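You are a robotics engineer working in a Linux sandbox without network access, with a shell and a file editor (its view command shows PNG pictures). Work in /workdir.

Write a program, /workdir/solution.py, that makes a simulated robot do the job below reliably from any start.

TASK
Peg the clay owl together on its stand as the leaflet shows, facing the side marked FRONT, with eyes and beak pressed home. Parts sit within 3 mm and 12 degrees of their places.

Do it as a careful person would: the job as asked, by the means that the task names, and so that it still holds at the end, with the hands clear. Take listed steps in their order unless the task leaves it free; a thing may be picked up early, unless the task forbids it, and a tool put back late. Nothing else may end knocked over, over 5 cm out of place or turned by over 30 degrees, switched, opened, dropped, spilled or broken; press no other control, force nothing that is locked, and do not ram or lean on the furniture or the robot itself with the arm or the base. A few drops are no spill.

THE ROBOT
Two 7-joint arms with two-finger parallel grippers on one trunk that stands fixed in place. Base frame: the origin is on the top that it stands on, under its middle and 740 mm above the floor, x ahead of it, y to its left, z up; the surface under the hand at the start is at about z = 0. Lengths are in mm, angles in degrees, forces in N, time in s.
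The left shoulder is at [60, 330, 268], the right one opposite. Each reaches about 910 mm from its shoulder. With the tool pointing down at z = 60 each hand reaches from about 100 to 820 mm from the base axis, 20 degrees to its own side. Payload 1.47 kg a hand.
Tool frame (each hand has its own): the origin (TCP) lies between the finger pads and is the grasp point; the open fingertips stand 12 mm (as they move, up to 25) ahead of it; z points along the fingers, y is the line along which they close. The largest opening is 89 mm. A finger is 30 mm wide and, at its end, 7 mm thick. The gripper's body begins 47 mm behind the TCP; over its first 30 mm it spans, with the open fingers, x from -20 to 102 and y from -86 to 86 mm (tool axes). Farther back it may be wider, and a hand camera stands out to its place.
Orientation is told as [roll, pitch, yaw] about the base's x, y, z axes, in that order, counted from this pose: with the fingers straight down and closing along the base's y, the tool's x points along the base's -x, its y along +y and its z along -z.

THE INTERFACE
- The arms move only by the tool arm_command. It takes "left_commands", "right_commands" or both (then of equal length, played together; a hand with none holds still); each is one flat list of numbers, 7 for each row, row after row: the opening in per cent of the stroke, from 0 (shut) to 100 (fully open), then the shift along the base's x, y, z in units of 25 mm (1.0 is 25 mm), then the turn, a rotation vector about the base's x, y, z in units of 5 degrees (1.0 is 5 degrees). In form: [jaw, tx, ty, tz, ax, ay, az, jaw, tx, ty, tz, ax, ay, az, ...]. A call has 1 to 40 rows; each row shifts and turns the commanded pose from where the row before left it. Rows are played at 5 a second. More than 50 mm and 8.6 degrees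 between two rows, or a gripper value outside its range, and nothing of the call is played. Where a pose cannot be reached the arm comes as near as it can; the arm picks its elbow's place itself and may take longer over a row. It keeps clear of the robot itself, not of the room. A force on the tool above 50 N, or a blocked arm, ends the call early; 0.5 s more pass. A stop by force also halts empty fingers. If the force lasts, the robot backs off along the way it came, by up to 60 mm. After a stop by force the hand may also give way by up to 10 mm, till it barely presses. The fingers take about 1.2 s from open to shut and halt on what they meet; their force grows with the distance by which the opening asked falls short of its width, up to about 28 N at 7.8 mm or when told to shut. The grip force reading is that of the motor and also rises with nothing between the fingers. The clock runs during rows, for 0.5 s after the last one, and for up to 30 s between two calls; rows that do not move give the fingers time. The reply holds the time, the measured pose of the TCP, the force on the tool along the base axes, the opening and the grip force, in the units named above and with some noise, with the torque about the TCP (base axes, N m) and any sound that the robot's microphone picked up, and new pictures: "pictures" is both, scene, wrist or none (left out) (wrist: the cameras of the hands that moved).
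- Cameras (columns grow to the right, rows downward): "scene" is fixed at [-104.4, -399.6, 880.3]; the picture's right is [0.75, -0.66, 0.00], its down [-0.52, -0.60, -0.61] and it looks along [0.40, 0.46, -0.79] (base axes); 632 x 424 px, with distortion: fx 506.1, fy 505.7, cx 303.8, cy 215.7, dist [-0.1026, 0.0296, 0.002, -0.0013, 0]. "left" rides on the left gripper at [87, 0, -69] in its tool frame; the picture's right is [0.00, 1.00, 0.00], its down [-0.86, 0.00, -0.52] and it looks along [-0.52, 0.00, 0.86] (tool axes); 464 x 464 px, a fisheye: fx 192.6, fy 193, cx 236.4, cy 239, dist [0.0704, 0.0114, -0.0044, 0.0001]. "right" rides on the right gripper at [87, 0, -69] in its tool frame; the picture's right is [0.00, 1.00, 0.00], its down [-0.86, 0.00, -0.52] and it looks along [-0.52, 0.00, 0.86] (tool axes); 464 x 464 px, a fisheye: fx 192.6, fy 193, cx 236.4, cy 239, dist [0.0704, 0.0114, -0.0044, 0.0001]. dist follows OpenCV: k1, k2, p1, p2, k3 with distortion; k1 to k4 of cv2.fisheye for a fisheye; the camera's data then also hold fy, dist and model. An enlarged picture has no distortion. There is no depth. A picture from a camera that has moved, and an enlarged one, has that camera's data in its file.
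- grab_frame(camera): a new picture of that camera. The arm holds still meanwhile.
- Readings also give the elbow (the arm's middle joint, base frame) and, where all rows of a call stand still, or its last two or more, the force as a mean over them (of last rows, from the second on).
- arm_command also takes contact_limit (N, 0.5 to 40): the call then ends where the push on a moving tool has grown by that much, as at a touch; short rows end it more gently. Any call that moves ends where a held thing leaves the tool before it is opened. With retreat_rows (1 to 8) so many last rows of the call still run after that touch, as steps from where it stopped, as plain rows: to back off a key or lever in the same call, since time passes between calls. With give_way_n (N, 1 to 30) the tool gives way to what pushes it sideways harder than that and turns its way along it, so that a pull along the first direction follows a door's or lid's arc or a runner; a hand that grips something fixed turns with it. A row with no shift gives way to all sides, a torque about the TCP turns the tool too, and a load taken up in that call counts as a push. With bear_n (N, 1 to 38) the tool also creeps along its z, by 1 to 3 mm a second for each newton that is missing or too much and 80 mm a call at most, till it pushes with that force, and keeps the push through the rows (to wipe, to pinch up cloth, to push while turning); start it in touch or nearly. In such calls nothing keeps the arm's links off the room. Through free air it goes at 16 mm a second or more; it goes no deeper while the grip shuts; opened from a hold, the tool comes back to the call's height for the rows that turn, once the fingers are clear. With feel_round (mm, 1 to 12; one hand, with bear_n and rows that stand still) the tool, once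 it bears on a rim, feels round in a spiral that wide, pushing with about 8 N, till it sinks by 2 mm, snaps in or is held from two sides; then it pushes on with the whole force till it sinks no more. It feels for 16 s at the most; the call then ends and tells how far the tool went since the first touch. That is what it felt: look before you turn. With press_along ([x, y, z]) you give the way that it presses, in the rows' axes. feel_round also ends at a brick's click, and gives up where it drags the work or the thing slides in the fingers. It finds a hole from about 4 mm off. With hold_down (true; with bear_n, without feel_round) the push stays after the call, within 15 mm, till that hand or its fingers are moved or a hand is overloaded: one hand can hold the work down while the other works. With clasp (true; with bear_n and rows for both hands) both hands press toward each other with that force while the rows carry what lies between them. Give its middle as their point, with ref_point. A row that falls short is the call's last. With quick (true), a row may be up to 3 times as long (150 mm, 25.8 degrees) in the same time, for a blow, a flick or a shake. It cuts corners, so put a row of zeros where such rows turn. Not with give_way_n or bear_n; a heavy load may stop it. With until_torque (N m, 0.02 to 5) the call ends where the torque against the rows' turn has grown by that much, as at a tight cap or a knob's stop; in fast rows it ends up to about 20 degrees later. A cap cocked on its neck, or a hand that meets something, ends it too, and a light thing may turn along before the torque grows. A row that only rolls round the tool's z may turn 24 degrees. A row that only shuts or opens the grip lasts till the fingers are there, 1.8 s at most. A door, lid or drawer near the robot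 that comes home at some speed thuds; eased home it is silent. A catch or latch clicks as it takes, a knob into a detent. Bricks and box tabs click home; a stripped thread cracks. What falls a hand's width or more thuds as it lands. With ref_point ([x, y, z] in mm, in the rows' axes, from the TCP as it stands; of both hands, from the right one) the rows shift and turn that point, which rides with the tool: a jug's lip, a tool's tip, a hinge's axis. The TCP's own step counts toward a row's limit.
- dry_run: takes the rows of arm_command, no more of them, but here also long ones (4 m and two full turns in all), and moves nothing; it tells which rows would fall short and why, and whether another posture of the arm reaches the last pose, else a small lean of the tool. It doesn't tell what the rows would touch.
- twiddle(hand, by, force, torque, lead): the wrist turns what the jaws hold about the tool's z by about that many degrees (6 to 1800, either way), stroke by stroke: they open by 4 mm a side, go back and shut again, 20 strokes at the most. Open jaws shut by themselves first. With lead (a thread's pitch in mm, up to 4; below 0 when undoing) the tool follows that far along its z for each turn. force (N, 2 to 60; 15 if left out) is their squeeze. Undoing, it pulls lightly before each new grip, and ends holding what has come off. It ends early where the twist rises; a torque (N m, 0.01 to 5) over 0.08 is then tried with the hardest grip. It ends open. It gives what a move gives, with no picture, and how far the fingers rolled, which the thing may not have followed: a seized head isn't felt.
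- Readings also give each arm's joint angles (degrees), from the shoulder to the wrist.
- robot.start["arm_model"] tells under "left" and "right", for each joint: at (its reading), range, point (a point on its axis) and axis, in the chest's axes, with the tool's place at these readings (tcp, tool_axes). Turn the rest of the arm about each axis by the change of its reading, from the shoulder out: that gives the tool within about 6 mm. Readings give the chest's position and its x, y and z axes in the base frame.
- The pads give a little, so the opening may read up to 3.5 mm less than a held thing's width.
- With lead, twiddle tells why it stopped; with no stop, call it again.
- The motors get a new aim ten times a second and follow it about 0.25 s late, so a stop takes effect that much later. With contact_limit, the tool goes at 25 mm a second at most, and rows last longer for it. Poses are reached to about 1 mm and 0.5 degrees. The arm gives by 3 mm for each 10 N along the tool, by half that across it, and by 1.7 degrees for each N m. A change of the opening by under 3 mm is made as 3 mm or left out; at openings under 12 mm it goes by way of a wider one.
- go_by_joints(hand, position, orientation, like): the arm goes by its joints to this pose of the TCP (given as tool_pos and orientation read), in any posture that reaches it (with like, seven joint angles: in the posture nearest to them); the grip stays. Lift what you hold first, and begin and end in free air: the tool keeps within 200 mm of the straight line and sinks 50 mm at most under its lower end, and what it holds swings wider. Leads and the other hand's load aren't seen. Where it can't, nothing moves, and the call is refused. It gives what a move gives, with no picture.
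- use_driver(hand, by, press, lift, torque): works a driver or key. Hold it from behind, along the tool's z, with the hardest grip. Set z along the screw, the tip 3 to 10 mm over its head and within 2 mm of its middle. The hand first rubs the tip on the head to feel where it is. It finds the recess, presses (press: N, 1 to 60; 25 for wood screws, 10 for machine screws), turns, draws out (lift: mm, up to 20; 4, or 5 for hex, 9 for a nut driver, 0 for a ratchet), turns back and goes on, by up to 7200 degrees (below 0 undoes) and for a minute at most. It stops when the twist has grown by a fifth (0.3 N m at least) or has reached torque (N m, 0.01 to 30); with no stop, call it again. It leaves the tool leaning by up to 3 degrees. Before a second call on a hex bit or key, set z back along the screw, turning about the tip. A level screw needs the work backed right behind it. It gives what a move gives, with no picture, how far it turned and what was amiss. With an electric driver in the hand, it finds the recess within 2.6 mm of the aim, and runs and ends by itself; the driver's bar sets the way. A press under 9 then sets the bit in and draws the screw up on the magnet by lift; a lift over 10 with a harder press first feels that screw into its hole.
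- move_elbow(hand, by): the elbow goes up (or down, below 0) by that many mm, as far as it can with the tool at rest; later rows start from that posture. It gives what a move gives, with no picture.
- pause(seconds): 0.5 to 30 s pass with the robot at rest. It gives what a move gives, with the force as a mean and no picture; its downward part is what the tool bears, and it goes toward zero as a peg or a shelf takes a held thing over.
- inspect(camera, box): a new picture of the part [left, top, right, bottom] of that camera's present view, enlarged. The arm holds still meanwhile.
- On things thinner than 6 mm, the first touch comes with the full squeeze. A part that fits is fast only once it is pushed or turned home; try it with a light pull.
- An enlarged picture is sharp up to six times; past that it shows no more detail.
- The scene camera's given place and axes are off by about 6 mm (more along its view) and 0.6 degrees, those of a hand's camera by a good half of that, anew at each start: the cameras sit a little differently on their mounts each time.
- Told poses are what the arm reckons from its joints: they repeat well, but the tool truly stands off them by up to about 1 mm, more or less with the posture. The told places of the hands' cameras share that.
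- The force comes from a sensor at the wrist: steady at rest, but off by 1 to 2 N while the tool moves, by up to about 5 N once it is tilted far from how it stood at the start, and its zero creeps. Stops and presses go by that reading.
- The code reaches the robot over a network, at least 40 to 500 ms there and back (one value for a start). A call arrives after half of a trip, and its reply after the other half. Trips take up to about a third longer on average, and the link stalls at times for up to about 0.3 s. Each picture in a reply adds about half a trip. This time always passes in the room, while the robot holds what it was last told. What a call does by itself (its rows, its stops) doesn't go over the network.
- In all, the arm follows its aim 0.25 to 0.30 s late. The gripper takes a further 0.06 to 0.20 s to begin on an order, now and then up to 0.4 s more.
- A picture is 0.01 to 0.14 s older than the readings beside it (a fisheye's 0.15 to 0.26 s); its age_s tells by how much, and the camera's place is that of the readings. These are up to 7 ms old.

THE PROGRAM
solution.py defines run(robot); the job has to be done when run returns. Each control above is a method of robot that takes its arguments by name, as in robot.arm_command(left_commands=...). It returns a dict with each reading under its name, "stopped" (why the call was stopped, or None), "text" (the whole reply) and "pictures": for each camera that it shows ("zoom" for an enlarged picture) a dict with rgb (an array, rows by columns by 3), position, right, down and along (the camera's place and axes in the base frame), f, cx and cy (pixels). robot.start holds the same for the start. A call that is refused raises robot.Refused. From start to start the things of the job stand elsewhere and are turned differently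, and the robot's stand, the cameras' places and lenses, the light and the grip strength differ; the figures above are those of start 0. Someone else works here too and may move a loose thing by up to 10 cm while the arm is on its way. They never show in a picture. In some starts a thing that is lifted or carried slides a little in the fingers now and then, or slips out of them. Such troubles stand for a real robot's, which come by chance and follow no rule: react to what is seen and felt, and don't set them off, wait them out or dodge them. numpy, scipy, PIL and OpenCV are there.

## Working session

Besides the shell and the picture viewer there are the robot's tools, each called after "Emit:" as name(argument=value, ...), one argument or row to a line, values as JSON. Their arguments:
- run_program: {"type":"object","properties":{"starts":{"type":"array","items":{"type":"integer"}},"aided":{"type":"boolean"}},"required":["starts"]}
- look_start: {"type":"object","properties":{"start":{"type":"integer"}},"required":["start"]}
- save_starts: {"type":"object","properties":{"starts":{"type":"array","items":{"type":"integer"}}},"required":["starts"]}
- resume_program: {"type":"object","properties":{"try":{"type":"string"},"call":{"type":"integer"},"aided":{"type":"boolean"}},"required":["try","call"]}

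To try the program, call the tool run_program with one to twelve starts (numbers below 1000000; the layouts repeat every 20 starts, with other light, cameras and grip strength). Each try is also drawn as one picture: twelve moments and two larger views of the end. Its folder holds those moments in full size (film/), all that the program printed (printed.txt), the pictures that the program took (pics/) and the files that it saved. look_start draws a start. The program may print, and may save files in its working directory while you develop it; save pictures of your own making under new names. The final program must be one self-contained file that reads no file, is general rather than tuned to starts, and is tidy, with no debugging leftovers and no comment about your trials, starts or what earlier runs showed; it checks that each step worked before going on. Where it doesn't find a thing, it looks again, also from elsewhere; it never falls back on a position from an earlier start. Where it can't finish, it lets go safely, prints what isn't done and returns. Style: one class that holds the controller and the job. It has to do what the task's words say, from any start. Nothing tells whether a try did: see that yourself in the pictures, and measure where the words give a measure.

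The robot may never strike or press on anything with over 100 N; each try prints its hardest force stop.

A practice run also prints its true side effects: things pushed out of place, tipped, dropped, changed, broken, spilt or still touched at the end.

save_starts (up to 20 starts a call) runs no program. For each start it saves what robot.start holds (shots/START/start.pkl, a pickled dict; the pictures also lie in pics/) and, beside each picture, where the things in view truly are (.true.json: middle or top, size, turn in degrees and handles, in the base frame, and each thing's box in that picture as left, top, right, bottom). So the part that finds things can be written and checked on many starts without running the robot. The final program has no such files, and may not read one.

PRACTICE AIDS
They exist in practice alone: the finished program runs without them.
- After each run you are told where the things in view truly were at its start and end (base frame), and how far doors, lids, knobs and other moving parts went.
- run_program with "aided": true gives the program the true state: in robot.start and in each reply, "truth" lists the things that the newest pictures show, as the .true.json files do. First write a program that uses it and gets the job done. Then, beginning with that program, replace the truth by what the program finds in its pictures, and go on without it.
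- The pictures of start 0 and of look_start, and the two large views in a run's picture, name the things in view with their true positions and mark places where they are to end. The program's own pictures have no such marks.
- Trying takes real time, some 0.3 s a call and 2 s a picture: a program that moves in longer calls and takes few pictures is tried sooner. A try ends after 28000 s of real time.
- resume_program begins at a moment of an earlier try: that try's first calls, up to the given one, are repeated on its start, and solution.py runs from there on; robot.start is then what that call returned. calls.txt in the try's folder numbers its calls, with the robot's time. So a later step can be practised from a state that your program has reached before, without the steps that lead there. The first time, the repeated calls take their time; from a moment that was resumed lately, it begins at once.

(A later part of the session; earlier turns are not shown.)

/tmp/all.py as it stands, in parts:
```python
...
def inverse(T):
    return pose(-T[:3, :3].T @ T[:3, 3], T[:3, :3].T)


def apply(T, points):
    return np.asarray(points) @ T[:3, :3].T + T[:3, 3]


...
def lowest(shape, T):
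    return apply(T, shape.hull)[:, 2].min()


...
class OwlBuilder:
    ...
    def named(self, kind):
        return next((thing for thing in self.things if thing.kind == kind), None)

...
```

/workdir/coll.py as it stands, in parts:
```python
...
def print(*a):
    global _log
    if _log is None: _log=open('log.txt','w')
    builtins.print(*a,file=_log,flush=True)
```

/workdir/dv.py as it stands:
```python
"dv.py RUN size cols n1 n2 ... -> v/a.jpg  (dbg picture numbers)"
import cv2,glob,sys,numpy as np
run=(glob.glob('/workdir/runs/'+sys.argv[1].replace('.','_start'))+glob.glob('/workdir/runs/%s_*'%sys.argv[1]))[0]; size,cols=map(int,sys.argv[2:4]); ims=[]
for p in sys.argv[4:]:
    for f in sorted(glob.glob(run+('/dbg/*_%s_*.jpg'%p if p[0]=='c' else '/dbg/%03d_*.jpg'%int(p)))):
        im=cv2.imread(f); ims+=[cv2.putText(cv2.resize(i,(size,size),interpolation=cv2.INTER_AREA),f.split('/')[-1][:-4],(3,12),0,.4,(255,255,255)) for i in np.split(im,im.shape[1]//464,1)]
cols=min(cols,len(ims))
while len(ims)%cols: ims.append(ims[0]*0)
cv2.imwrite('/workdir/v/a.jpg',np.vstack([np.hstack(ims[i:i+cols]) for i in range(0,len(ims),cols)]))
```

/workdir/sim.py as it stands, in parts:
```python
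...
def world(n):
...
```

View /workdir/runs/018_start16/film.png

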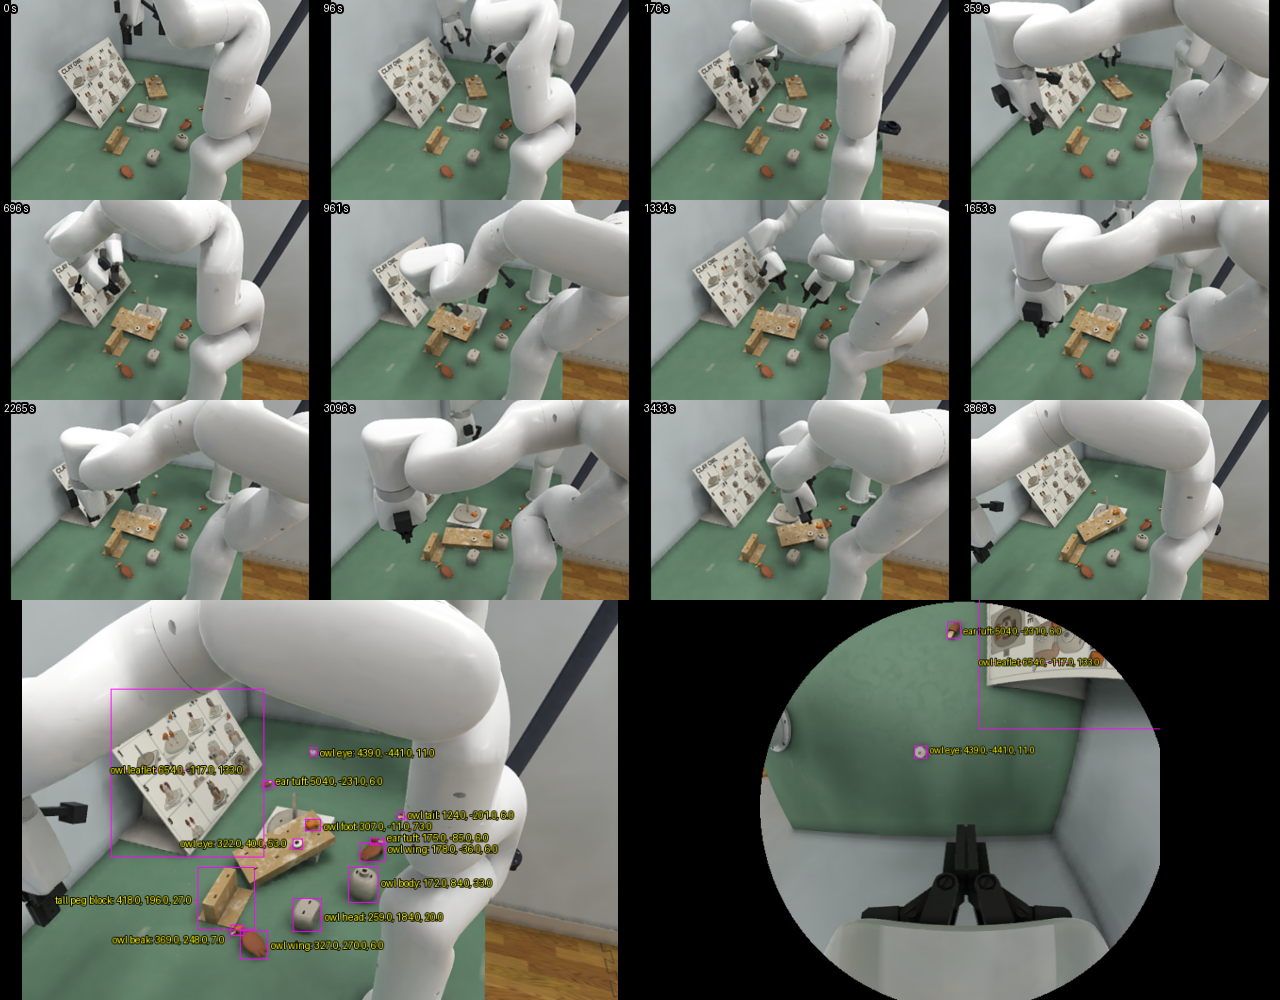

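```bash
cd /workdir; sed -n 95,106p runs/018_start16/calls.txt | cut -c1-400; ls runs/018_start16/dbg | grep -E "c(9|10|13|14|17|18)[0-9]_.*jpg"; python3 dv.py 018.16 420 3 c75 c97 c102 c136 c141 c182; grep -n "low block" -A12 src/d_shapes.py | head -40; cat devtail.py
```

```text
95 253.8 s grab_frame
96 258.0 s arm_command
97 258.5 s inspect
98 262.3 s arm_command
99 264.7 s arm_command
100 266.6 s arm_command
101 268.5 s arm_command
102 269.0 s inspect
103 274.6 s arm_command
104 276.8 s arm_command
105 284.7 s arm_command
106 288.2 s arm_command
015_c91_examine.jpg
016_c97_foot.jpg
017_c102_foot.jpg
020_c130_examine.jpg
021_c136_foot.jpg
022_c141_foot.jpg
023_c171_examine.jpg
024_c177_foot.jpg
025_c182_foot.jpg
65:    "low block": solid([piece(corners((-47.5, -100, 0), (47.5, 100, 22)), "wood")], twins=2),
66-    "tall block": solid([piece(corners((-37.5, -50, 0), (37.5, 50, 4)), "wood"),
67-                         piece(corners((-4.7, -50, 0), (19.3, 50, 54)), "wood")],
68-                        [mark(level(2.8, y, 54, 90), SLOT) for y in (-28, 28)]),
69-    "leaflet": solid([piece(apply(pose((0, 0, 2), turn(Y * 28)), corners((0, -210, 0), (4, 210, 298))), "grey"),
70-                      piece(np.r_[corners((6, -210, 0), (193, 210, 3)), corners((140, -208, 255), (143, 208, 257))], None)]),
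71-}
72-FINGER_SIDES = solid([piece(corners((-1, -1, -1), (1, 1, 1)), None)],  # of the wide open hand, facing its camera
73-                     [mark(pose((15.2, y, 2.1), turn(Y * 90)), oblong(16, 5.2)) for y in (-48.95, 48.95)])
74-TRUNK = solid([piece(stack(ring, (51, 0), (51, 60)), None), piece(corners((-38, -36, 60), (38, 36, 90)), None),
75-               piece(corners((-115, -29, 86), (75, 29, 114)), None),
76-               piece(np.r_[ring(18, 110, 12) + (-6, 0, 0), ring(18, 900, 12) + (-200, 0, 0)], None)]
77-              + [piece(stack(ring, (radius, 0), (radius, top)) + (60, y, 0), None)


# ---- dev
import time, pickle, traceback, builtins, os
np.set_printoptions(precision=2, suppress=True, linewidth=250, legacy='1.25')
_t0 = time.time(); _f = None; _n = [0]; _B = [None]; _calls = [0]
def LOG(*a):
    global _f
    if _f is None: _f = open('log.txt', 'w')
    builtins.print('%4d c%d' % (time.time() - _t0, _calls[0]), *a, file=_f, flush=True)
def SHOW(name, views, things):
    if not views: return
    os.makedirs('dbg', exist_ok=True); ims = []
    for v in views:
        im = np.clip(v.rgb * 1.1, 0, 255).astype(np.uint8)
        for t in things:
            P, N, C = outline(t.shape, t.T, v, v.robot + as_solids(o for o in things if o is not t))
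            for u, c in zip(project(v, apply(t.T, P)), C):
                cv2.circle(im, tuple(np.round(u).astype(int)), 1, (255, 0, 0) if c == 'dark' else (0, 255, 255), -1)
        ims.append(cv2.resize(im, (464, 464)))
    _n[0] += 1; f = 'dbg/%03d_c%d_%s' % (_n[0], _calls[0], name.replace(' ', ''))
    cv2.imwrite(f + '.jpg', np.hstack(ims)[..., ::-1])
    pickle.dump(dict(views=[dict(rgb=cv2.imencode('.png', np.clip(v.rgb * .7, 0, 255).round().astype(np.uint8))[1], T=v.T, lens=v.lens, hand=v.hand, slack=v.slack, reply=v.reply) for v in views],
                     things=[(t.kind, t.T) for t in things], known=[(t.kind, t.T) for t in _B[0].things]), open(f + '.pkl', 'wb'))
class Spy:
    def __init__(s, robot): s.r = robot; s.start = robot.start; s.Refused = robot.Refused; s.t = {}; s.go = []
    def __getattr__(s, name):
        def call(**k):
            t = time.time()
            r = getattr(s.r, name)(**k); _calls[0] += 1
            a = s.t.setdefault(name, [0, 0]); a[0] += 1; a[1] = round(a[1] + time.time() - t, 1)
            for key in r:
                if 'sound' in key or 'heard' in key: LOG('SOUND', key, repr(r[key]))
            return r
        return call
_view_of = OwlBuilder.view_of
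def _v(self, c, p):
    v = _view_of(self, c, p); v.reply = {k: x for k, x in self.reply.items() if k not in ('pictures', 'truth', 'text')}; return v
OwlBuilder.view_of = _v
def _state(b):
    return dict(things=[(t.kind, t.T, None if t.step is None else [s is t.step for s in STEPS].index(True), t.agreement) for t in b.things],
                reply={k: x for k, x in b.reply.items() if k not in ('pictures', 'truth')},
                **{k: getattr(b, k) for k in ('jaws', 'walls', 'wall_solids', 'edges', 'gains', 'lenses', 'told_mounts', 'mounts')})
def _restore(b, st):
    for k, v in st.items(): setattr(b, k, v)
    b.things = []
    for kind, T, step, ag in st['things']:
        t = new_thing(kind, T); t.step = None if step is None else STEPS[step]; t.agreement = ag; t.snapped = True; b.things.append(t)
_do_step = OwlBuilder.do_step
def _d(self, step):
    k = [s is step for s in STEPS].index(True)
    if self.is_home(step): return True
    LOG('==== STEP', k, step.kind, 'clock', self.reply['clock']); pickle.dump(_state(self), open('state%d.pkl' % k, 'wb'))
    return _do_step(self, step)
OwlBuilder.do_step = _d
def run(robot):
    spy = Spy(robot)
    try:
        if RESUME:
            st = pickle.loads(RESUME); now = robot.start
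            pic = dict(rgb=np.tile(np.uint8([70, 100, 80]), (9, 9, 1)), position=[0, 0, 0], right=X, down=Y, along=Z, f=1, cx=0, cy=0)
            spy.start = dict(st['reply'], pictures={h: pic for h in HANDS})
            b = _B[0] = OwlBuilder(spy); _restore(b, st); b.get_bearings = lambda: True; b.note(spy.pause(seconds=0.5))
        else: b = _B[0] = OwlBuilder(spy)
        b.build()
    except Exception:
        LOG(traceback.format_exc()); print(traceback.format_exc()[-600:])
    LOG('END', spy.t, 'clock', _B[0].reply['clock']); pickle.dump(_state(_B[0]), open('state_end.pkl', 'wb'))
```

View /workdir/v/a.jpg

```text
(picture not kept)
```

```bash
cd /workdir; cat > t44.py <<'E'
from sim import *
for n in range(20):
    b=world(n); lb=b.named('low block'); o=[]
    for t in b.things:
        if t.shape.grips and lowest(t.shape,t.T)>2: o.append('%s%s'%(t.kind,apply(inverse(lb.T),t.T[:3,3]).round().astype(int) if lb else '?'))
    print(n,*o)
E
python3 t44.py; sed -n 1,64p src/d_shapes.py; sed -n 78,90p src/d_shapes.py; python3 sm.py 018.17 | cut -c1-1500
```

```text
0 eye[-22 -25  22] eye[-22 -75  22] beak[ 24 -25  22]
1 eye[-22 -25  22] beak[ 25 -25  22]
2 eye[-22 -25  22] beak[ 25 -25  22]
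3 eye[-22 -25  22] beak[ 25 -25  22]
4 eye[-21 -25  22] beak[ 26 -25  22]
5 eye[-22 -24  22] beak[ 25 -25  22]
6 eye[-22 -25  22] beak[ 25 -25  22]
7 eye[-23 -25  22] beak[ 25 -25  22]
8 eye[-22 -25  22] beak[ 25 -25  22]
9 eye[-22 -25  22] eye[-22 -75  22] beak[ 25 -25  22]
10 eye[-23 -25  22] beak[ 24 -26  22]
11 eye[-22 -25  22] eye[-22 -74  22] beak[ 25 -24  22]
12 eye[-23 -25  22] eye[-23 -75  22] beak[ 24 -26  22]
13 eye[-22 -25  22] beak[ 25 -25  22]
14 eye[-22 -25  22] beak[ 25 -24  22]
15 eye[-22 -25  22] eye[-22 -75  22] beak[ 25 -26  22]
16 foot[  3 -73  24] eye[-22 -26  22] beak[ 24 -25  22]
17 eye[-22 -25  22] eye[-22 -75  22] beak[ 25 -25  22]
18 eye[-23 -25  22] eye[-22 -75  22] beak[ 25 -25  22]
19 eye[-22 -25  22] beak[ 25 -26  22]


def level(x, y, z, yaw=0.0):
    return pose((x, y, z), turn(Z * yaw))


def both_sides(points, colour):
    return [piece(points, colour), piece(points * [-1, 1, 1], colour)]


# A pegged part has its origin at the root of its peg, which points along -z and is widest along x.
# Body, head and stand have theirs at the foot of their axis, and their front toward -x.
FOOT_SEATS = [level(-35, 16 * s, 36.6, -90 - 20 * s) for s in (1, -1)]
TAIL_SEAT = level(34, 0, 36.6, 90)
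WING_SEATS = [level(0, 14.5, 56, 180), level(0, -14.5, 56)]
EYE_SEATS = [pose((-19, 11.8 * s, 24.5), turn(-90 * Y)) for s in (1, -1)]
BEAK_SEAT = pose((-19, 0, 9.5), turn(-90 * Y))
TUFT_SEATS = [level(0, 13.5 * s, 40, 90) for s in (1, -1)]
SLOT, BORE = oblong(8.4, 3.4), oblong(8.6, 8.6)
PEG = piece(stack(oblong, (8, 3, 2), (8, 3, -9.85), (5, 1, -12)), "wood")
PIN = piece(stack(ring, (2, 2), (2, -9.15), (0.8, -12)), "wood")
BREAST_DOTS = np.array([(-25.6, y, z) for z, row in ((18.3, [0]), (26.1, [-5.2, 5.2]), (34.5, [-10.5, 0, 10.5]),
                                                     (43, [-5.1, 5.1])) for y in row])

# grips: (middle, closing axis, dislike).  rests: turns about x in which a part lies on the table.
BY_PEG = ((0, 0, -6.7), X, 0)
SHAPES = {
    "foot": solid([piece(lump((0, 0.9, 3.9), (8.95, 11.1, 9.1), (2.64, 2.5), floor=0), "orange"),
                   piece(lump((0, -9.2, 2.9), (3.6, 7.65, 4.8), floor=0, count=300), "orange"),
                   *both_sides(lump((5.9, -9.3, 2.9), (3.6, 7.65, 4.8), turned=Z * 17.5, floor=0, count=300), "orange"),
                   PEG],
                  grips=[((0, 0, 5), X, 0), BY_PEG], rests=[39, 155, 168]),
    "tail": solid([piece(lump((0, 0, 13.15), (6.8, 5.9, 18.6), (2, 2.22), floor=0), "brown"),
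                   *both_sides(lump((7.57, 0, 13.1), (6.8, 5.9, 18.6), (2, 2.22), Y * 16.75, 0), "brown"), PEG],
                  twins=2, grips=[((0, 0, 22), X, 0), ((0, 0, 14), Y, 0), BY_PEG], rests=[92]),
    "wing": solid([piece(cut(lump((0, -16.55, -14.9), (17.5, 6.8, 22.6), (2.2, 2.2)), Y, -13.1), "brown"),
                   piece(lump((0, -7.6, 3), (11.5, 12.4, 6.05), (2.6, 2.8), floor=0), "brown"),
                   piece(cut(lump((0, -16.55, -32.4), (5.3, 4.1, 14.5), count=300), Y, -13.1), "brown"),
                   *both_sides(cut(lump((8.3, -16.55, -28.5), (5.3, 4.1, 14.5), turned=Y * 1.5, count=300), Y, -13.1),
                               "brown"), PEG],
                  grips=[((0, -7.6, 3), X, 0), ((0, -16.55, -15), X, 0), ((0, -18, -22), Y, 3), ((0, -8, 4.5), Z, 6)],
                  rests=[-65.5, 90]),
    "tuft": solid([piece(lump((0, 0, 1.9), (7.8, 6.2, 19.1), (1.8, 1.8), floor=0), "brown"), PEG],
                  twins=2, grips=[((0, 0, 7.5), X, 0), ((0, 0, 7.5), Y, 0), BY_PEG], rests=[95]),
    "beak": solid([piece(stack(ring, (6.8, 0), (6.45, 8.7), (0.85, 18.8)), "orange"), PIN],
                  twins=0, grips=[((0, 0, 8.3), X, 0), BY_PEG], rests=[92, 63, 119, 0]),
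    "eye": solid([piece(stack(ring, (10.5, 0), (10.55, 8.1), (7.9, 10.2)), "grey"), PIN],
                 [mark(level(0, 0, 10.1), ring(4.8))],
                 twins=0, grips=[((0, 0, 6), X, 0), BY_PEG], rests=[53, 180, 90, 0]),
    "body": solid([piece(cut(lump((0, 0, 28), (25.05, 27.05, 34), (2.7, 2.7), floor=0, count=1500), Z, 55.9), "grey"),
                   piece(stack(ring, (9.5, 50), (9.5, 65.5)), "grey")],
                  [mark(level(0, 0, 65.5), BORE), mark(spin(X * 180), BORE)] + [mark(seat, SLOT) for seat in WING_SEATS],
                  grips=[((0, 0, 29), X, 1), ((0, 0, 29), Y, 0)], rests=[0, 90, -90]),
    "head": solid([piece(cut(cut(lump((0, 0, 20.5), (24, 28, 23.4), (3, 3), floor=0, count=1500), Z, 39.95), -X, 19),
                         "grey")],
                  [mark(spin(X * 180), BORE)] + [mark(seat, SLOT) for seat in TUFT_SEATS]
                  + [mark(seat, ring(2.3)) for seat in EYE_SEATS + [BEAK_SEAT]],
                  grips=[((0, 0, 20.5), Y, 0), ((2.5, 0, 20.5), X, 0)], rests=[0, 90, -90, 180]),
    "stand": solid([piece(stack(oblong, (150, 150, 0), (150, 150, 17.8), (146.5, 146.5, 20)), "grey"),
                    piece(stack(oblong, (8.05, 8.05, 25), (8.05, 8.05, 116.2), (2.95, 2.95, 121.2)), "grey"),
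                    piece(cut(lump((0, 0, 28), (62, 62, 10), (2.5, 3)), Z, 36.6), None),
                    piece(corners((-12, -97, 0), (12, 97, 3.5)), None),
                    piece(corners((-5, -92, 0), (5, 92, 7.5)), None)],
                   [mark(seat, SLOT) for seat in FOOT_SEATS + [TAIL_SEAT]]),
                 for y in (-330, 330) for radius, top in ((66, 22), (50, 200))])
TRUNK_BOXES = [box(np.eye(4), (-115, -45, 0), (62, 45, 114)), box(np.eye(4), (0, -29, 86), (75, 29, 114)),
               box(pose((-6, 0, 110), turn(-Y * 13.8)), (-20, -20, 0), (20, 20, 900))]

# The leaflet's order.  Each part slides so far along its seat's z onto the thing that carries it.
STEPS = [Record(kind=kind, carrier=carrier, seat=seat, slide=slide, taper=2.5 if slide == 12 else 5,
                tight=kind in ("eye", "beak"))
         for kind, carrier, seats, slide in (
    ("foot", "stand", FOOT_SEATS, 12), ("tail", "stand", [TAIL_SEAT], 12), ("body", "stand", [level(0, 0, 36.6)], 84.6),
    ("wing", "body", WING_SEATS, 12), ("head", "stand", [level(0, 0, 102.1)], 19.1), ("eye", "head", EYE_SEATS, 12),
    ("beak", "head", [BEAK_SEAT], 12), ("tuft", "head", TUFT_SEATS, 12)) for seat in seats]
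== 018_start17 nr 
 c342 6 head: R-direct1 nr nr nr d1 o o p-0 S-0.1 
 c378 7 eye: R-direct10 d1 o o p1 h20 fit0.61@c413 S-0.2 
 c462 9 beak: L-lay20 nr d- lay@c476 forget-beak R-lay32 d- lay@c509 forget-beak R-lay44 d- lay@c542 forget-beak L-lay53 d- lay@c579 forget-beak R-lay63 d- lay@c612 forget-beak L-lay72 d- lay@c659 forget-beak L-lay83 d- lay@c701 forget-beak R-lay93 d- lay@c741 forget-beak R-lay102 d- lay@c772 forget-beak L-lay113 d- lay@c813 forget-beak R-lay122 d- lay@c852 forget-beak L-lay137 d- lay@c884 forget-beak 
 c896 9 beak: L-lay22 d- lay@c919 forget-beak R-lay32 d- lay@c955 forget-beak R-lay44 d- lay@c994 forget-beak L-lay52 d- lay@c1025 forget-beak L-lay63 d- lay@c1064 forget-beak R-lay72 d- lay@c1096 forget-beak R-lay83 d- lay@c1126 forget-beak L-lay92 d- lay@c1158 forget-beak L-lay103 d- lay@c1194 forget-beak R-lay117 d- lay@c1227 forget-beak R-lay122 d- lay@c1258 forget-beak L-lay133 fit0.44@c1293 d- lay@c1293 forget-beak 
 c1301 9 beak: L-lay23 hidden@c1325 d- lay@c1325 forget-beak R-lay34 d- lay@c1356 forget-beak R-lay43 d- lay@c1386 forget-beak L-lay53 d- lay@c1418 forget-beak L-lay62 d- lay@c1456 forget-beak R-lay72 d- lay@c1487 forget-beak
```

```bash
cd /workdir; cat src/g_grasps.py; cat rv.py; cat t18.py; grep "^17" o1
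```

```text
# ---------------------------------------------------------------- grasps

STROKE = 88.8
LEAST_GAP = 0.7
FLIGHT_FLOOR = 62.0
PASSING_COST, LAYING_COST, UTMOST_COST = 6.0, 19.0, 32.0
ALOFT = pose(5000 * Z)
UPRIGHT = np.zeros(7)
JOINT_EFFORT = np.array([1.3, 1.3, 1, 1, 0.8, 0.8, 0.6])
CAMERA_TURNS = np.array([spin(Z * roll) @ spin(-X * nod) for roll in range(0, 360, 45) for nod in (0, 28)])
MISSES = np.array(list(product(np.arange(-4, 4.1, 0.25), repeat=2)))
PAD_PLACES = np.array(list(product((0, -5, 5, -8.5, 8.5, -10.5, 10.5, -12, 12, -13.2, 13.2), (3, 4, 5, 6.5, 8.5, 12, 18))))


def fingertip(opening):
    return knuckle(opening)[1] + 60.8


@lru_cache(None)
def hand_points(shut, opened, fine):
    """Points on the hand as it opens from one width to another, each with the room that it is to keep."""
    out = []
    for i, part in enumerate(hand_pieces(shut)[:2] + hand_pieces(opened)):
        points = surface(part.points, 2.5 if i < 4 else 6.0) if fine else part.points
        out.append(np.c_[points, 4 * ramp(points[:, 2], 5, -40)])
    return np.concatenate(out)


def gaps(points, poses, solids):
    """For each of some poses, the least room that points keep from the table and the solids, up to 4 mm."""
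    poses = np.reshape(poses, (-1, 4, 4))
    world = points[:, :3] @ poses[:, :3, :3].transpose(0, 2, 1) + poses[:, None, :3, 3]
    gap, alive = np.minimum((world[..., 2] - points[:, 3]).min(1), 4), np.zeros(2 * len(poses))
    for T, part in ((T, part) for T, pieces in solids for part in pieces):
        if (gap > -0.7).sum() < 0.7 * len(alive):
            alive = np.flatnonzero(gap > -0.7)
            if not len(alive):
                break
            cloud = np.ascontiguousarray(world[alive].reshape(-1, 3).T)
            low, high = cloud.min(1), cloud.max(1)
        centre, half = apply(T, part.middle), np.abs(T[:3, :3]) @ part.half + 8
        if (centre + half > low).all() and (centre - half < high).all():
            near = np.flatnonzero(np.abs(cloud[2] - centre[2]) < half[2])
            near = near[(np.abs(cloud[0, near] - centre[0]) < half[0]) & (np.abs(cloud[1, near] - centre[1]) < half[1])]
            if len(near):
                room = piece_distance(part, (cloud[:, near].T - T[:3, 3]) @ T[:3, :3]) - points[near % len(points), 3]
                np.minimum.at(gap, alive[near // len(points)], room)
    return gap


def sight_cost(tool, point, solids):
    """What it costs that something stands between a hand's camera and a point, given in the tool's axes."""
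    line = np.linspace((87, 0, -69), point, 30)[:24]
    return 4 * ramp(gaps(np.c_[line, np.full(24, 5)], tool, solids)[0], 4, -2)


def gap_cost(gap):
    return np.where(gap < LEAST_GAP, np.inf, 1.3 * np.maximum(2.5 - gap, 0) ** 2)


def new_grasp(tool, width, cost=0.0, play=3, slack=0.0):
    """A hold on a part: the tool's pose in the part's axes, and the width between the pads.

    The jaws must open by play to free the part; by slack the hand may come closer to things than else."""
    return Record(tool=tool, width=round(width), cost=cost, bound=cost, key=tool.tobytes(), play=play, slack=slack)


def proper_pinches(shape, up):
    """Pinches by a part's grips: (middle, line through the contacts, closing axis, dislike)."""
    for middle, axis, dislike in shape.grips:
        slope = 90 - angle_between(axis, up)
        for slant in (0,) if not 4 < abs(slope) < 50 else (0, slope / 2, np.clip(slope, -30, 30)):
            yield middle, axis, turn(unit(np.cross(up, axis)) * slant) @ axis, dislike + 0.15 * abs(slant)


def makeshift_pinches(shape, up):
    """Level pinches from any side, in which a part may turn somewhat."""
    for closing in ring(1, 0, 24)[:12] @ turn_onto(up, Z):
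        along = shape.skin @ closing
        a, b = (shape.skin[side * along > (side * along).max() - 0.4].mean(0) for side in (1, -1))
        yield (a + b) / 2, unit(a - b), closing, 6 + 0.2 * angle_between(a - b, closing)


def grasps(shape, T, pinches=proper_pinches):
    """Ways to hold a part that lies at T, the best first."""
    up, out = T[2, :3], []
    for middle, axis, closing, dislike in pinches(shape, up):
        skin = shape.skin - middle
        across = np.abs(skin @ closing)
        half = across[norm(np.cross(skin, axis)) < 3].max(initial=1)
        skin, across = skin[across > half - 0.5], across[across > half - 0.5]
        for sign, lean in product((1, -1) if shape.twins or abs(up[2]) < 0.98 else (1,), range(0, 360, 10)):
            R = turn_onto(Y, closing) @ turn(Y * lean) @ np.diag([sign, sign, 1])
            tilt = angle_between(R[:, 2], -up)
            if tilt > 92:
                continue
            x, z = (skin @ R[:, ::2]).T[:, None] + (PAD_PLACES * [1, -1]).T[..., None]
            widths = 2 * (across * ((np.abs(x) < 15.7) & (z < 0.5) & (z > -40))).max(1)
            edges = (np.abs(PAD_PLACES) * [-1, 1] + [15.2, 0] - np.abs(half * axis @ R[:, ::2])) / (2 if shape.bulky else 1)
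            costs = (dislike + (tilt / 45) ** 2 + (R[:, 0] @ up < -0.3)
                     + (0.3 * np.maximum(7 - edges, 0) ** 2 + 0.02 * np.abs(PAD_PLACES)).sum(1))
            for (aside, depth), width, cost in zip(PAD_PLACES, widths, costs):
                if 0 < width < 2 * half + 2.8:
                    out.append(new_grasp(pose(middle - R @ (aside, 0, fingertip(width) - depth), R), width, cost))
    for width in {g.width for g in out}:
        same = [g for g in out if g.width == width]
        for g, cost in zip(same, gap_cost(gaps(hand_points(width, width + 5, False), [T @ g.tool for g in same], []))):
            g.bound = g.cost + cost
    return sorted((g for g in out if g.bound < np.inf), key=lambda g: g.bound)


def twins_of(shape, T):
    count = shape.twins or 24
    return np.array([T @ spin(Z * 360 * k / count) for k in range(count)])


def presses(shape):
    """Ways to set the shut fingers just over a part's top, with their tips or an edge."""
    tip, top = fingertip(0), shape.hull[shape.hull[:, 2].argmax()] * (0, shape.twins == 1, 1) + 2.5 * Z
    touches = {180: (0, 0, tip), 90: (15.2, 0, tip - 7), -90: (-15.2, 0, tip - 7)}
    turns = product(range(0, 360, 30) if shape.twins else (0,), touches)
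    return [new_grasp(pose(top) @ spin(Z * roll) @ spin(Y * lean) @ inverse(pose(touches[lean])), 0) for roll, lean in turns]


def new_site(shape, poses, solids, costs=0.0, outs=32 * Z, partner=None, play=5, stays=False):
    """A place of a part: the poses that it may have there, what stands round it, and each pose's cost and first shift out."""
    return Record(shape=shape, poses=np.array(poses), solids=solids, costs=np.broadcast_to(costs, len(poses)), stays=stays,
                  outs=np.broadcast_to(outs, (len(poses), 3)), partner=partner, play=play, rough={}, checked={})


def passing_site(shape, partner):
    """A part in mid-air, while the other hand has a grasp on it."""
    return new_site(shape, twins_of(shape, ALOFT), [(ALOFT @ partner.tool, hand_pieces(partner.width))], partner=partner)


def parting(shape, grasp, partner):
    """The way, in a part's axes, on which a hand comes to it and leaves while the other hand is at it; or None."""
    ours, theirs = (np.c_[apply(g.tool, hand_balls(g.width)[:, :3]), hand_balls(g.width)[:, 3]] for g in (grasp, partner))
    rear = hand_balls(0)[:, 2] < -60
    for out in -grasp.tool[:3, 2], unit(partner.tool[:3, 2] - grasp.tool[:3, 2]), partner.tool[:3, 2]:
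        lengths = np.array([0, 3, 7, 12, 20, 32, 50, 75, 100, 120, 140, 170, 200])
        centres = ours[:, :3] + lengths[:, None, None] * out
        clear = ball_gap(centres, ours[:, 3], theirs[:, :3], theirs[:, 3]) > 52 + shape.reach
        if not clear[-1] or min(ball_gap(centres[:, rear], ours[rear, 3], theirs[:, :3], theirs[:, 3]).min(),
                                ball_gap(centres, ours[:, 3], theirs[rear, :3], theirs[rear, 3]).min()) < 5:
            continue
        gap = 4
        for a, b, way in ((grasp, partner, out), (partner, grasp, -out)):
            passage = [shifted(ALOFT @ a.tool, way * length) for length in lengths[:7]]
            if gap > LEAST_GAP:
                gap = min(gap, gaps(hand_points(a.width, a.width + 10, True), passage, passing_site(shape, b).solids).min() - 1,
                          gaps(hand_points(a.width + 10, a.width + 10, True), passage, [(ALOFT, shape.pieces)]).min())
        if gap > LEAST_GAP:
            return Record(cost=float(gap_cost(gap)), opening=grasp.width + 10,
                          way=np.array([shifted(grasp.tool, out * length) for length in (0, 32, lengths[clear.argmax()])]))
    return None


def rough_costs(site, options):
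    """What each of some grasps costs at each pose of a site, going by the room round the corners of the hand."""
    fresh = [g for g in options if g.key not in site.rough]
    for width in {g.width for g in fresh}:
        same = [g for g in fresh if g.width == width]
        gap = gaps(hand_points(width, width + site.play, False), [site.poses @ g.tool for g in same], site.solids)
        for g, room in zip(same, gap.reshape(len(same), -1)):
            site.rough[g.key] = site.costs + gap_cost(room + g.slack)
    return [site.rough[g.key] for g in options]


def laid(shape, place, R, above):
    """The pose of a part that is so far over a place on the table."""
    T = pose((*place, 0), R) @ pose(-shape.middle)
    return shifted(T, Z * (above - lowest(shape, T)))


def misfit(shape, T, seat):
    """Where a part sits in its seat's axes, and by what angle it is turned from it."""
    off = inverse(seat) @ nearest_twin(shape, T, seat)
    return off[:3, 3], angle_of(off)
"load saved views of a run: views,things,known = load('014.3','c183')"
from sim import *
def rundir(r): return (glob.glob('/workdir/runs/'+r.replace('.','_start'))+glob.glob('/workdir/runs/%s_*'%r))[0]
def files(r,p='*'): return sorted(glob.glob(rundir(r)+'/dbg/*_%s_*.pkl'%p if p[0]=='c' else rundir(r)+'/dbg/%s.pkl'%p))
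def loadf(f):
    d=pickle.load(open(f,'rb'))
    V=[Record(rgb=np.float32(cv2.imdecode(v['rgb'],1))/.7,T=v['T'],lens=v['lens'],hand=v['hand'],slack=v['slack'],reply=v['reply'],shown=None,robot=robot_solids(v['reply'])+[(np.eye(4),TRUNK.pieces)]) for v in d['views']]
    return V,[new_thing(*t) for t in d['things']],[new_thing(*t) for t in d['known']]
def load(r,p,k=0): return loadf(files(r,p)[k])
def state(r,k='_end'):
    st=pickle.load(open(rundir(r)+'/state%s.pkl'%k,'rb')); n=int(rundir(r).split('start')[-1])%20
    b=OwlBuilder(Fake(n))
    for k,v in st.items(): setattr(b,k,v)
    b.robot.r=dict(st['reply'],stopped=None); b.things=[]
    for kind,T,step,ag in st['things']:
        t=new_thing(kind,T); t.step=None if step is None else STEPS[step]; t.agreement=ag; t.snapped=True; b.things.append(t)
    b.map_obstacles()
    return b
def wire(im,v,solids,col=(0,255,0)):
    for T,ps in solids:
        for p in ps:
            u=project(v,apply(T,p.points))
            cv2.polylines(im,[(cv2.convexHull(u.astype(np.float32))*16).astype(np.int32)],True,col,1,cv2.LINE_AA,4)
    return im
def img(v,g=1.1): return np.clip(v.rgb*g,0,255).astype(np.uint8)
def save(ims,cols=3,size=464):
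    ims=[cv2.resize(i,(size,size),interpolation=cv2.INTER_AREA) for i in ims]; cols=min(cols,len(ims))
    while len(ims)%cols: ims.append(ims[0]*0)
    cv2.imwrite('/workdir/v/a.jpg',np.vstack([np.hstack(ims[i:i+cols]) for i in range(0,len(ims),cols)])[...,::-1])
def holding(r,k,c,hand):
    "builder as it was after the in-hand refit at call c"
    b=state(r,k); V,T,K=load(r,c); b.reply=V[-1].reply; b.robot.r=dict(b.reply,stopped=None)
    t=[x for x in b.things if x.kind==T[0].kind and x.step is None]
    t=max(t,key=lambda x:min(norm(x.T[:3,3]-y.T[:3,3]) for y in K)); t.T=T[0].T; t.grip=inverse(b.tool(hand))@t.T; b.held[hand]=t; b.jaws[hand]=0; b.map_obstacles()
    return b,t
from t16 import *
def terms(b,hand,J):
    c,r,l=arm_balls(hand,J,hand_balls(40)); out={}
    k=(l>=2)&(l<8); m=np.select([l==8,l==6],[10,12],32)
    out['obst']=b.ball_room(c[:,k],(r+m)[k],10); out['lim']=joint_room(J)-12; out['agil']=300*(agility(hand,J)-.095); out['sag']=65-elbow_sag(hand,J)
    for link,(f,la),gap in SELF_GAPS:
        a,bb=l==link,(f<=l)&(l<=la); out[link,f,la]=ball_gap(c[:,a],r[a],c[:,bb],r[bb])-gap
    t,tr,tl=arm_balls(OTHER[hand],b.joints(OTHER[hand]),hand_balls(40))
    for i in(0,1): out['other',i]=ball_gap(c,r,t[0,tl==i],tr[tl==i])-42
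    return out
for n,kind,p in((0,'tuft',(180,-306,6)),(11,'wing',(92,214,6))):
    b=upto(n,0); t=min((t for t in b.things if t.kind==kind),key=lambda t:norm(middle_of(t)-p))
    b.map_obstacles(); site=b.lying_site(t); G=grasps(t.shape,t.T); R=rough_costs(site,G)
    P=np.array([t.T@g.tool for g,r in zip(G,R) if r.min()<np.inf])
    for h in HANDS:
        J,w=postures(h,P)
        if not len(J): print(n,h,'no postures');continue
        T=terms(b,h,J); m=np.min(list(T.values()),0); i=m.argmax()
        print(n,h,P[w[i]][:3,2],{k:round(v[i]) for k,v in T.items()})
print(sorted((round(min(norm(np.array(t['centre'][:2])-shoulder(h)[:2]) for h in HANDS)),n,t['name']) for n in range(20) for t in truth(n))[:12])
17 | foot l2/29 >4/10 (9s) | foot l0/12 P >1/1 (6s) | tail l0/2 P noaim >0/0 (15s) | body r0/30 >0/29 (4s) | wing r2/45 >0/20 (38s) | wing l8/15 >1/80 (13s) | head r1/0 >0/0 (10s) | eye l0/50 >1/69 (10s) | eye l0/50 >1/68 (11s) | beak l1/50 >3/39 (6s) | tuft r1/5 P >0/1 (11s) | tuft l3/5 P >0/1 (7s) calls 333 rows 3139
```

```bash
cd /workdir; sed -n 60,137p src/c_solids.py; sed -n 1,60p src/b_arm.py | grep -nE "GAPS|FLOOR|^[A-Z_]+ =" 
```

```text
    """A dark opening or spot, lying in the x-y plane of T."""
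    return Record(points=apply(T, rim), colour="dark", normal=T[:3, 2], middle=T[:3, 3])


def piece_distance(part, points):
    return (points @ part.planes[:, :3].T + part.planes[:, 3]).max(-1)


def ray_span(part, eye, points, grown=0.0):
    """Where the rays from the eye enter a piece, as a share of the way to each point (inf: they miss it)."""
    start = part.planes[:, :3] @ eye + part.planes[:, 3] - grown
    rate = (points - eye) @ part.planes[:, :3].T + 1e-12
    cross = -start / rate
    enter = np.where(rate < 0, cross, 0).max(1)
    return np.where(enter < np.where(rate > 0, cross, np.inf).min(1), enter, np.inf)


ARM_PIECE = [piece(48 * all_round(20), "white")]


@lru_cache(None)
def hand_pieces(opening):
    """The gripper and its cameras in the tool's axes; the first two pieces are the pads."""
    y, z = knuckle(opening)
    swing = pose((0, 35, -90.8), turn(X * (40.15 - np.degrees(np.arctan2(y - 35, z + 90.8)))))

    def slab(width, outline):
        return np.array([[x, *p] for x in (-width / 2, width / 2) for p in outline], float)

    pad = np.array([[s * x, b, c] for s in (-1, 1) for b in (-26, -19) for x, c in ((15.2, 22), (15.2, 58.5), (13, 60.8))])
    finger = [pad + (0, y, z),
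              slab(15, [(-20, 22), (-14, 22), (-20, 53), (-14, 53)]) + (0, y, z),
              slab(19, [(-21, 22), (-13, 22), (6, 2), (3, -6), (-5, -4), (-21, 12)]) + (0, y, z),
              slab(29, [(14, -77), (26, -80), (y - 22, z + 19), (y - 8, z + 13), (y - 13, z + 23)]),
              apply(swing, slab(13, [(0, 0), (10, -8), (52, 14), (51, 24), (40, 47), (30, 44)]))]
    body = np.r_[ring(40, -150, 12), stack(oblong, (62, 50, -105), (44, 96, -105), (42, 102, -60), (32, 90, -47.5)),
                 corners((0, -35, -105), (30, 35, -47))]
    lens = pose((87, 0, -69), turn(Y * -31))
    strut = slab(13, [(28, -128), (28, -110), (85, -76), (85, -94)])[:, [1, 0, 2]]
    return ([piece(p * [1, side, 1], "black") for p in finger for side in (1, -1)]
            + [piece(body, "white"), piece(corners((-55, -16, -116), (-29, 16, -79)), "black"),
               piece(apply(lens, corners((-13, -13, -25), (13, 13, 2))), "camera"), piece(strut, "camera")])


def robot_solids(reply, hands=HANDS):
    """Arms and hands as they stand, to tell what they hide."""
    out = []
    for hand in hands:
        centres, _, _ = arm_balls(hand, reply[hand + "_joint angles"], np.zeros((0, 4)))
        out += [(pose(centre), ARM_PIECE) for centre in centres[0]]
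        out.append((tool_pose(reply, hand), hand_pieces(round(reply[hand + "_width"]))))
    return out


def surface(points, spacing):
    """Points about so far apart all over the hull of the given ones."""
    out = [points]
    for a, b, c in points[ConvexHull(points).simplices]:
        n = int(max(norm(b - a), norm(c - a)) / spacing) + 1
        if n > 1:
            i, j = np.triu_indices(n + 1)
            out.append(a + np.outer(i / n, b - a) + np.outer(1 - j / n, c - a))
    out = np.concatenate(out)
    return out[np.unique((out / spacing).round(), axis=0, return_index=True)[1]]


def solid(pieces, marks=(), twins=1, grips=(), rests=(0,)):
    """A thing's shape; twins is how often it looks the same in a turn about its z (0: always)."""
    points = np.concatenate([p.points for p in pieces])
    middle = (points.min(0) + points.max(0)) / 2
    main = pieces[0]
    clay = np.concatenate([p.points for p in pieces if p.colour == main.colour])
    return Record(pieces=pieces, marks=list(marks), twins=twins, grips=grips, rests=rests,
                  area=ConvexHull(clay).area / 3.3, bulky=main.half.min() > 15,
                  core=0.3 * main.middle + 0.7 * main.points[(main.points @ all_round(20).T).argmax(0)],
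                  middle=middle, reach=norm(points - middle).max(), colour=main.colour,
                  hull=points[np.unique((points @ all_round(600).T).argmax(0))], silhouettes=None,
                  skin=np.concatenate([surface(p.points, 1.5) for p in pieces]) if grips else None)
6:SIDE = {"left": -1.0, "right": 1.0}
7:JOINT_POINTS = np.array([[0, 0, 0], [0, 0, 0], [0, 0, 293], [52.5, 0, 293], [-25, 0, 635.5],
9:JOINT_LOW = np.array([-175, -116, -175, -3, -175, -95, -175.0])
10:JOINT_HIGH = np.array([175, 118, 175, 179, 175, 178, 175.0])
11:TOOL_AT_ZERO = np.diag([-1.0, -1.0, 1.0])
12:LINK_SHAPES = {  # link: (radius, centre line)
21:SELF_GAPS = [(8, (0, 2), 42), (8, (3, 5), 30), (6, (0, 2), 30), (5, (0, 2), 22)]  # closer, the arm swerves of itself
22:MEETING_GAPS = [(8, 6, 30), (6, 8, 30), (6, 6, 42)]  # between the arms, up to these links, while the hands meet
34:ARM_BALLS = np.array([[link, *(p - JOINT_POINTS[max(link - 1, 0)]), radius]
36:BALL_LINK = ARM_BALLS[:, 0].astype(int)
```

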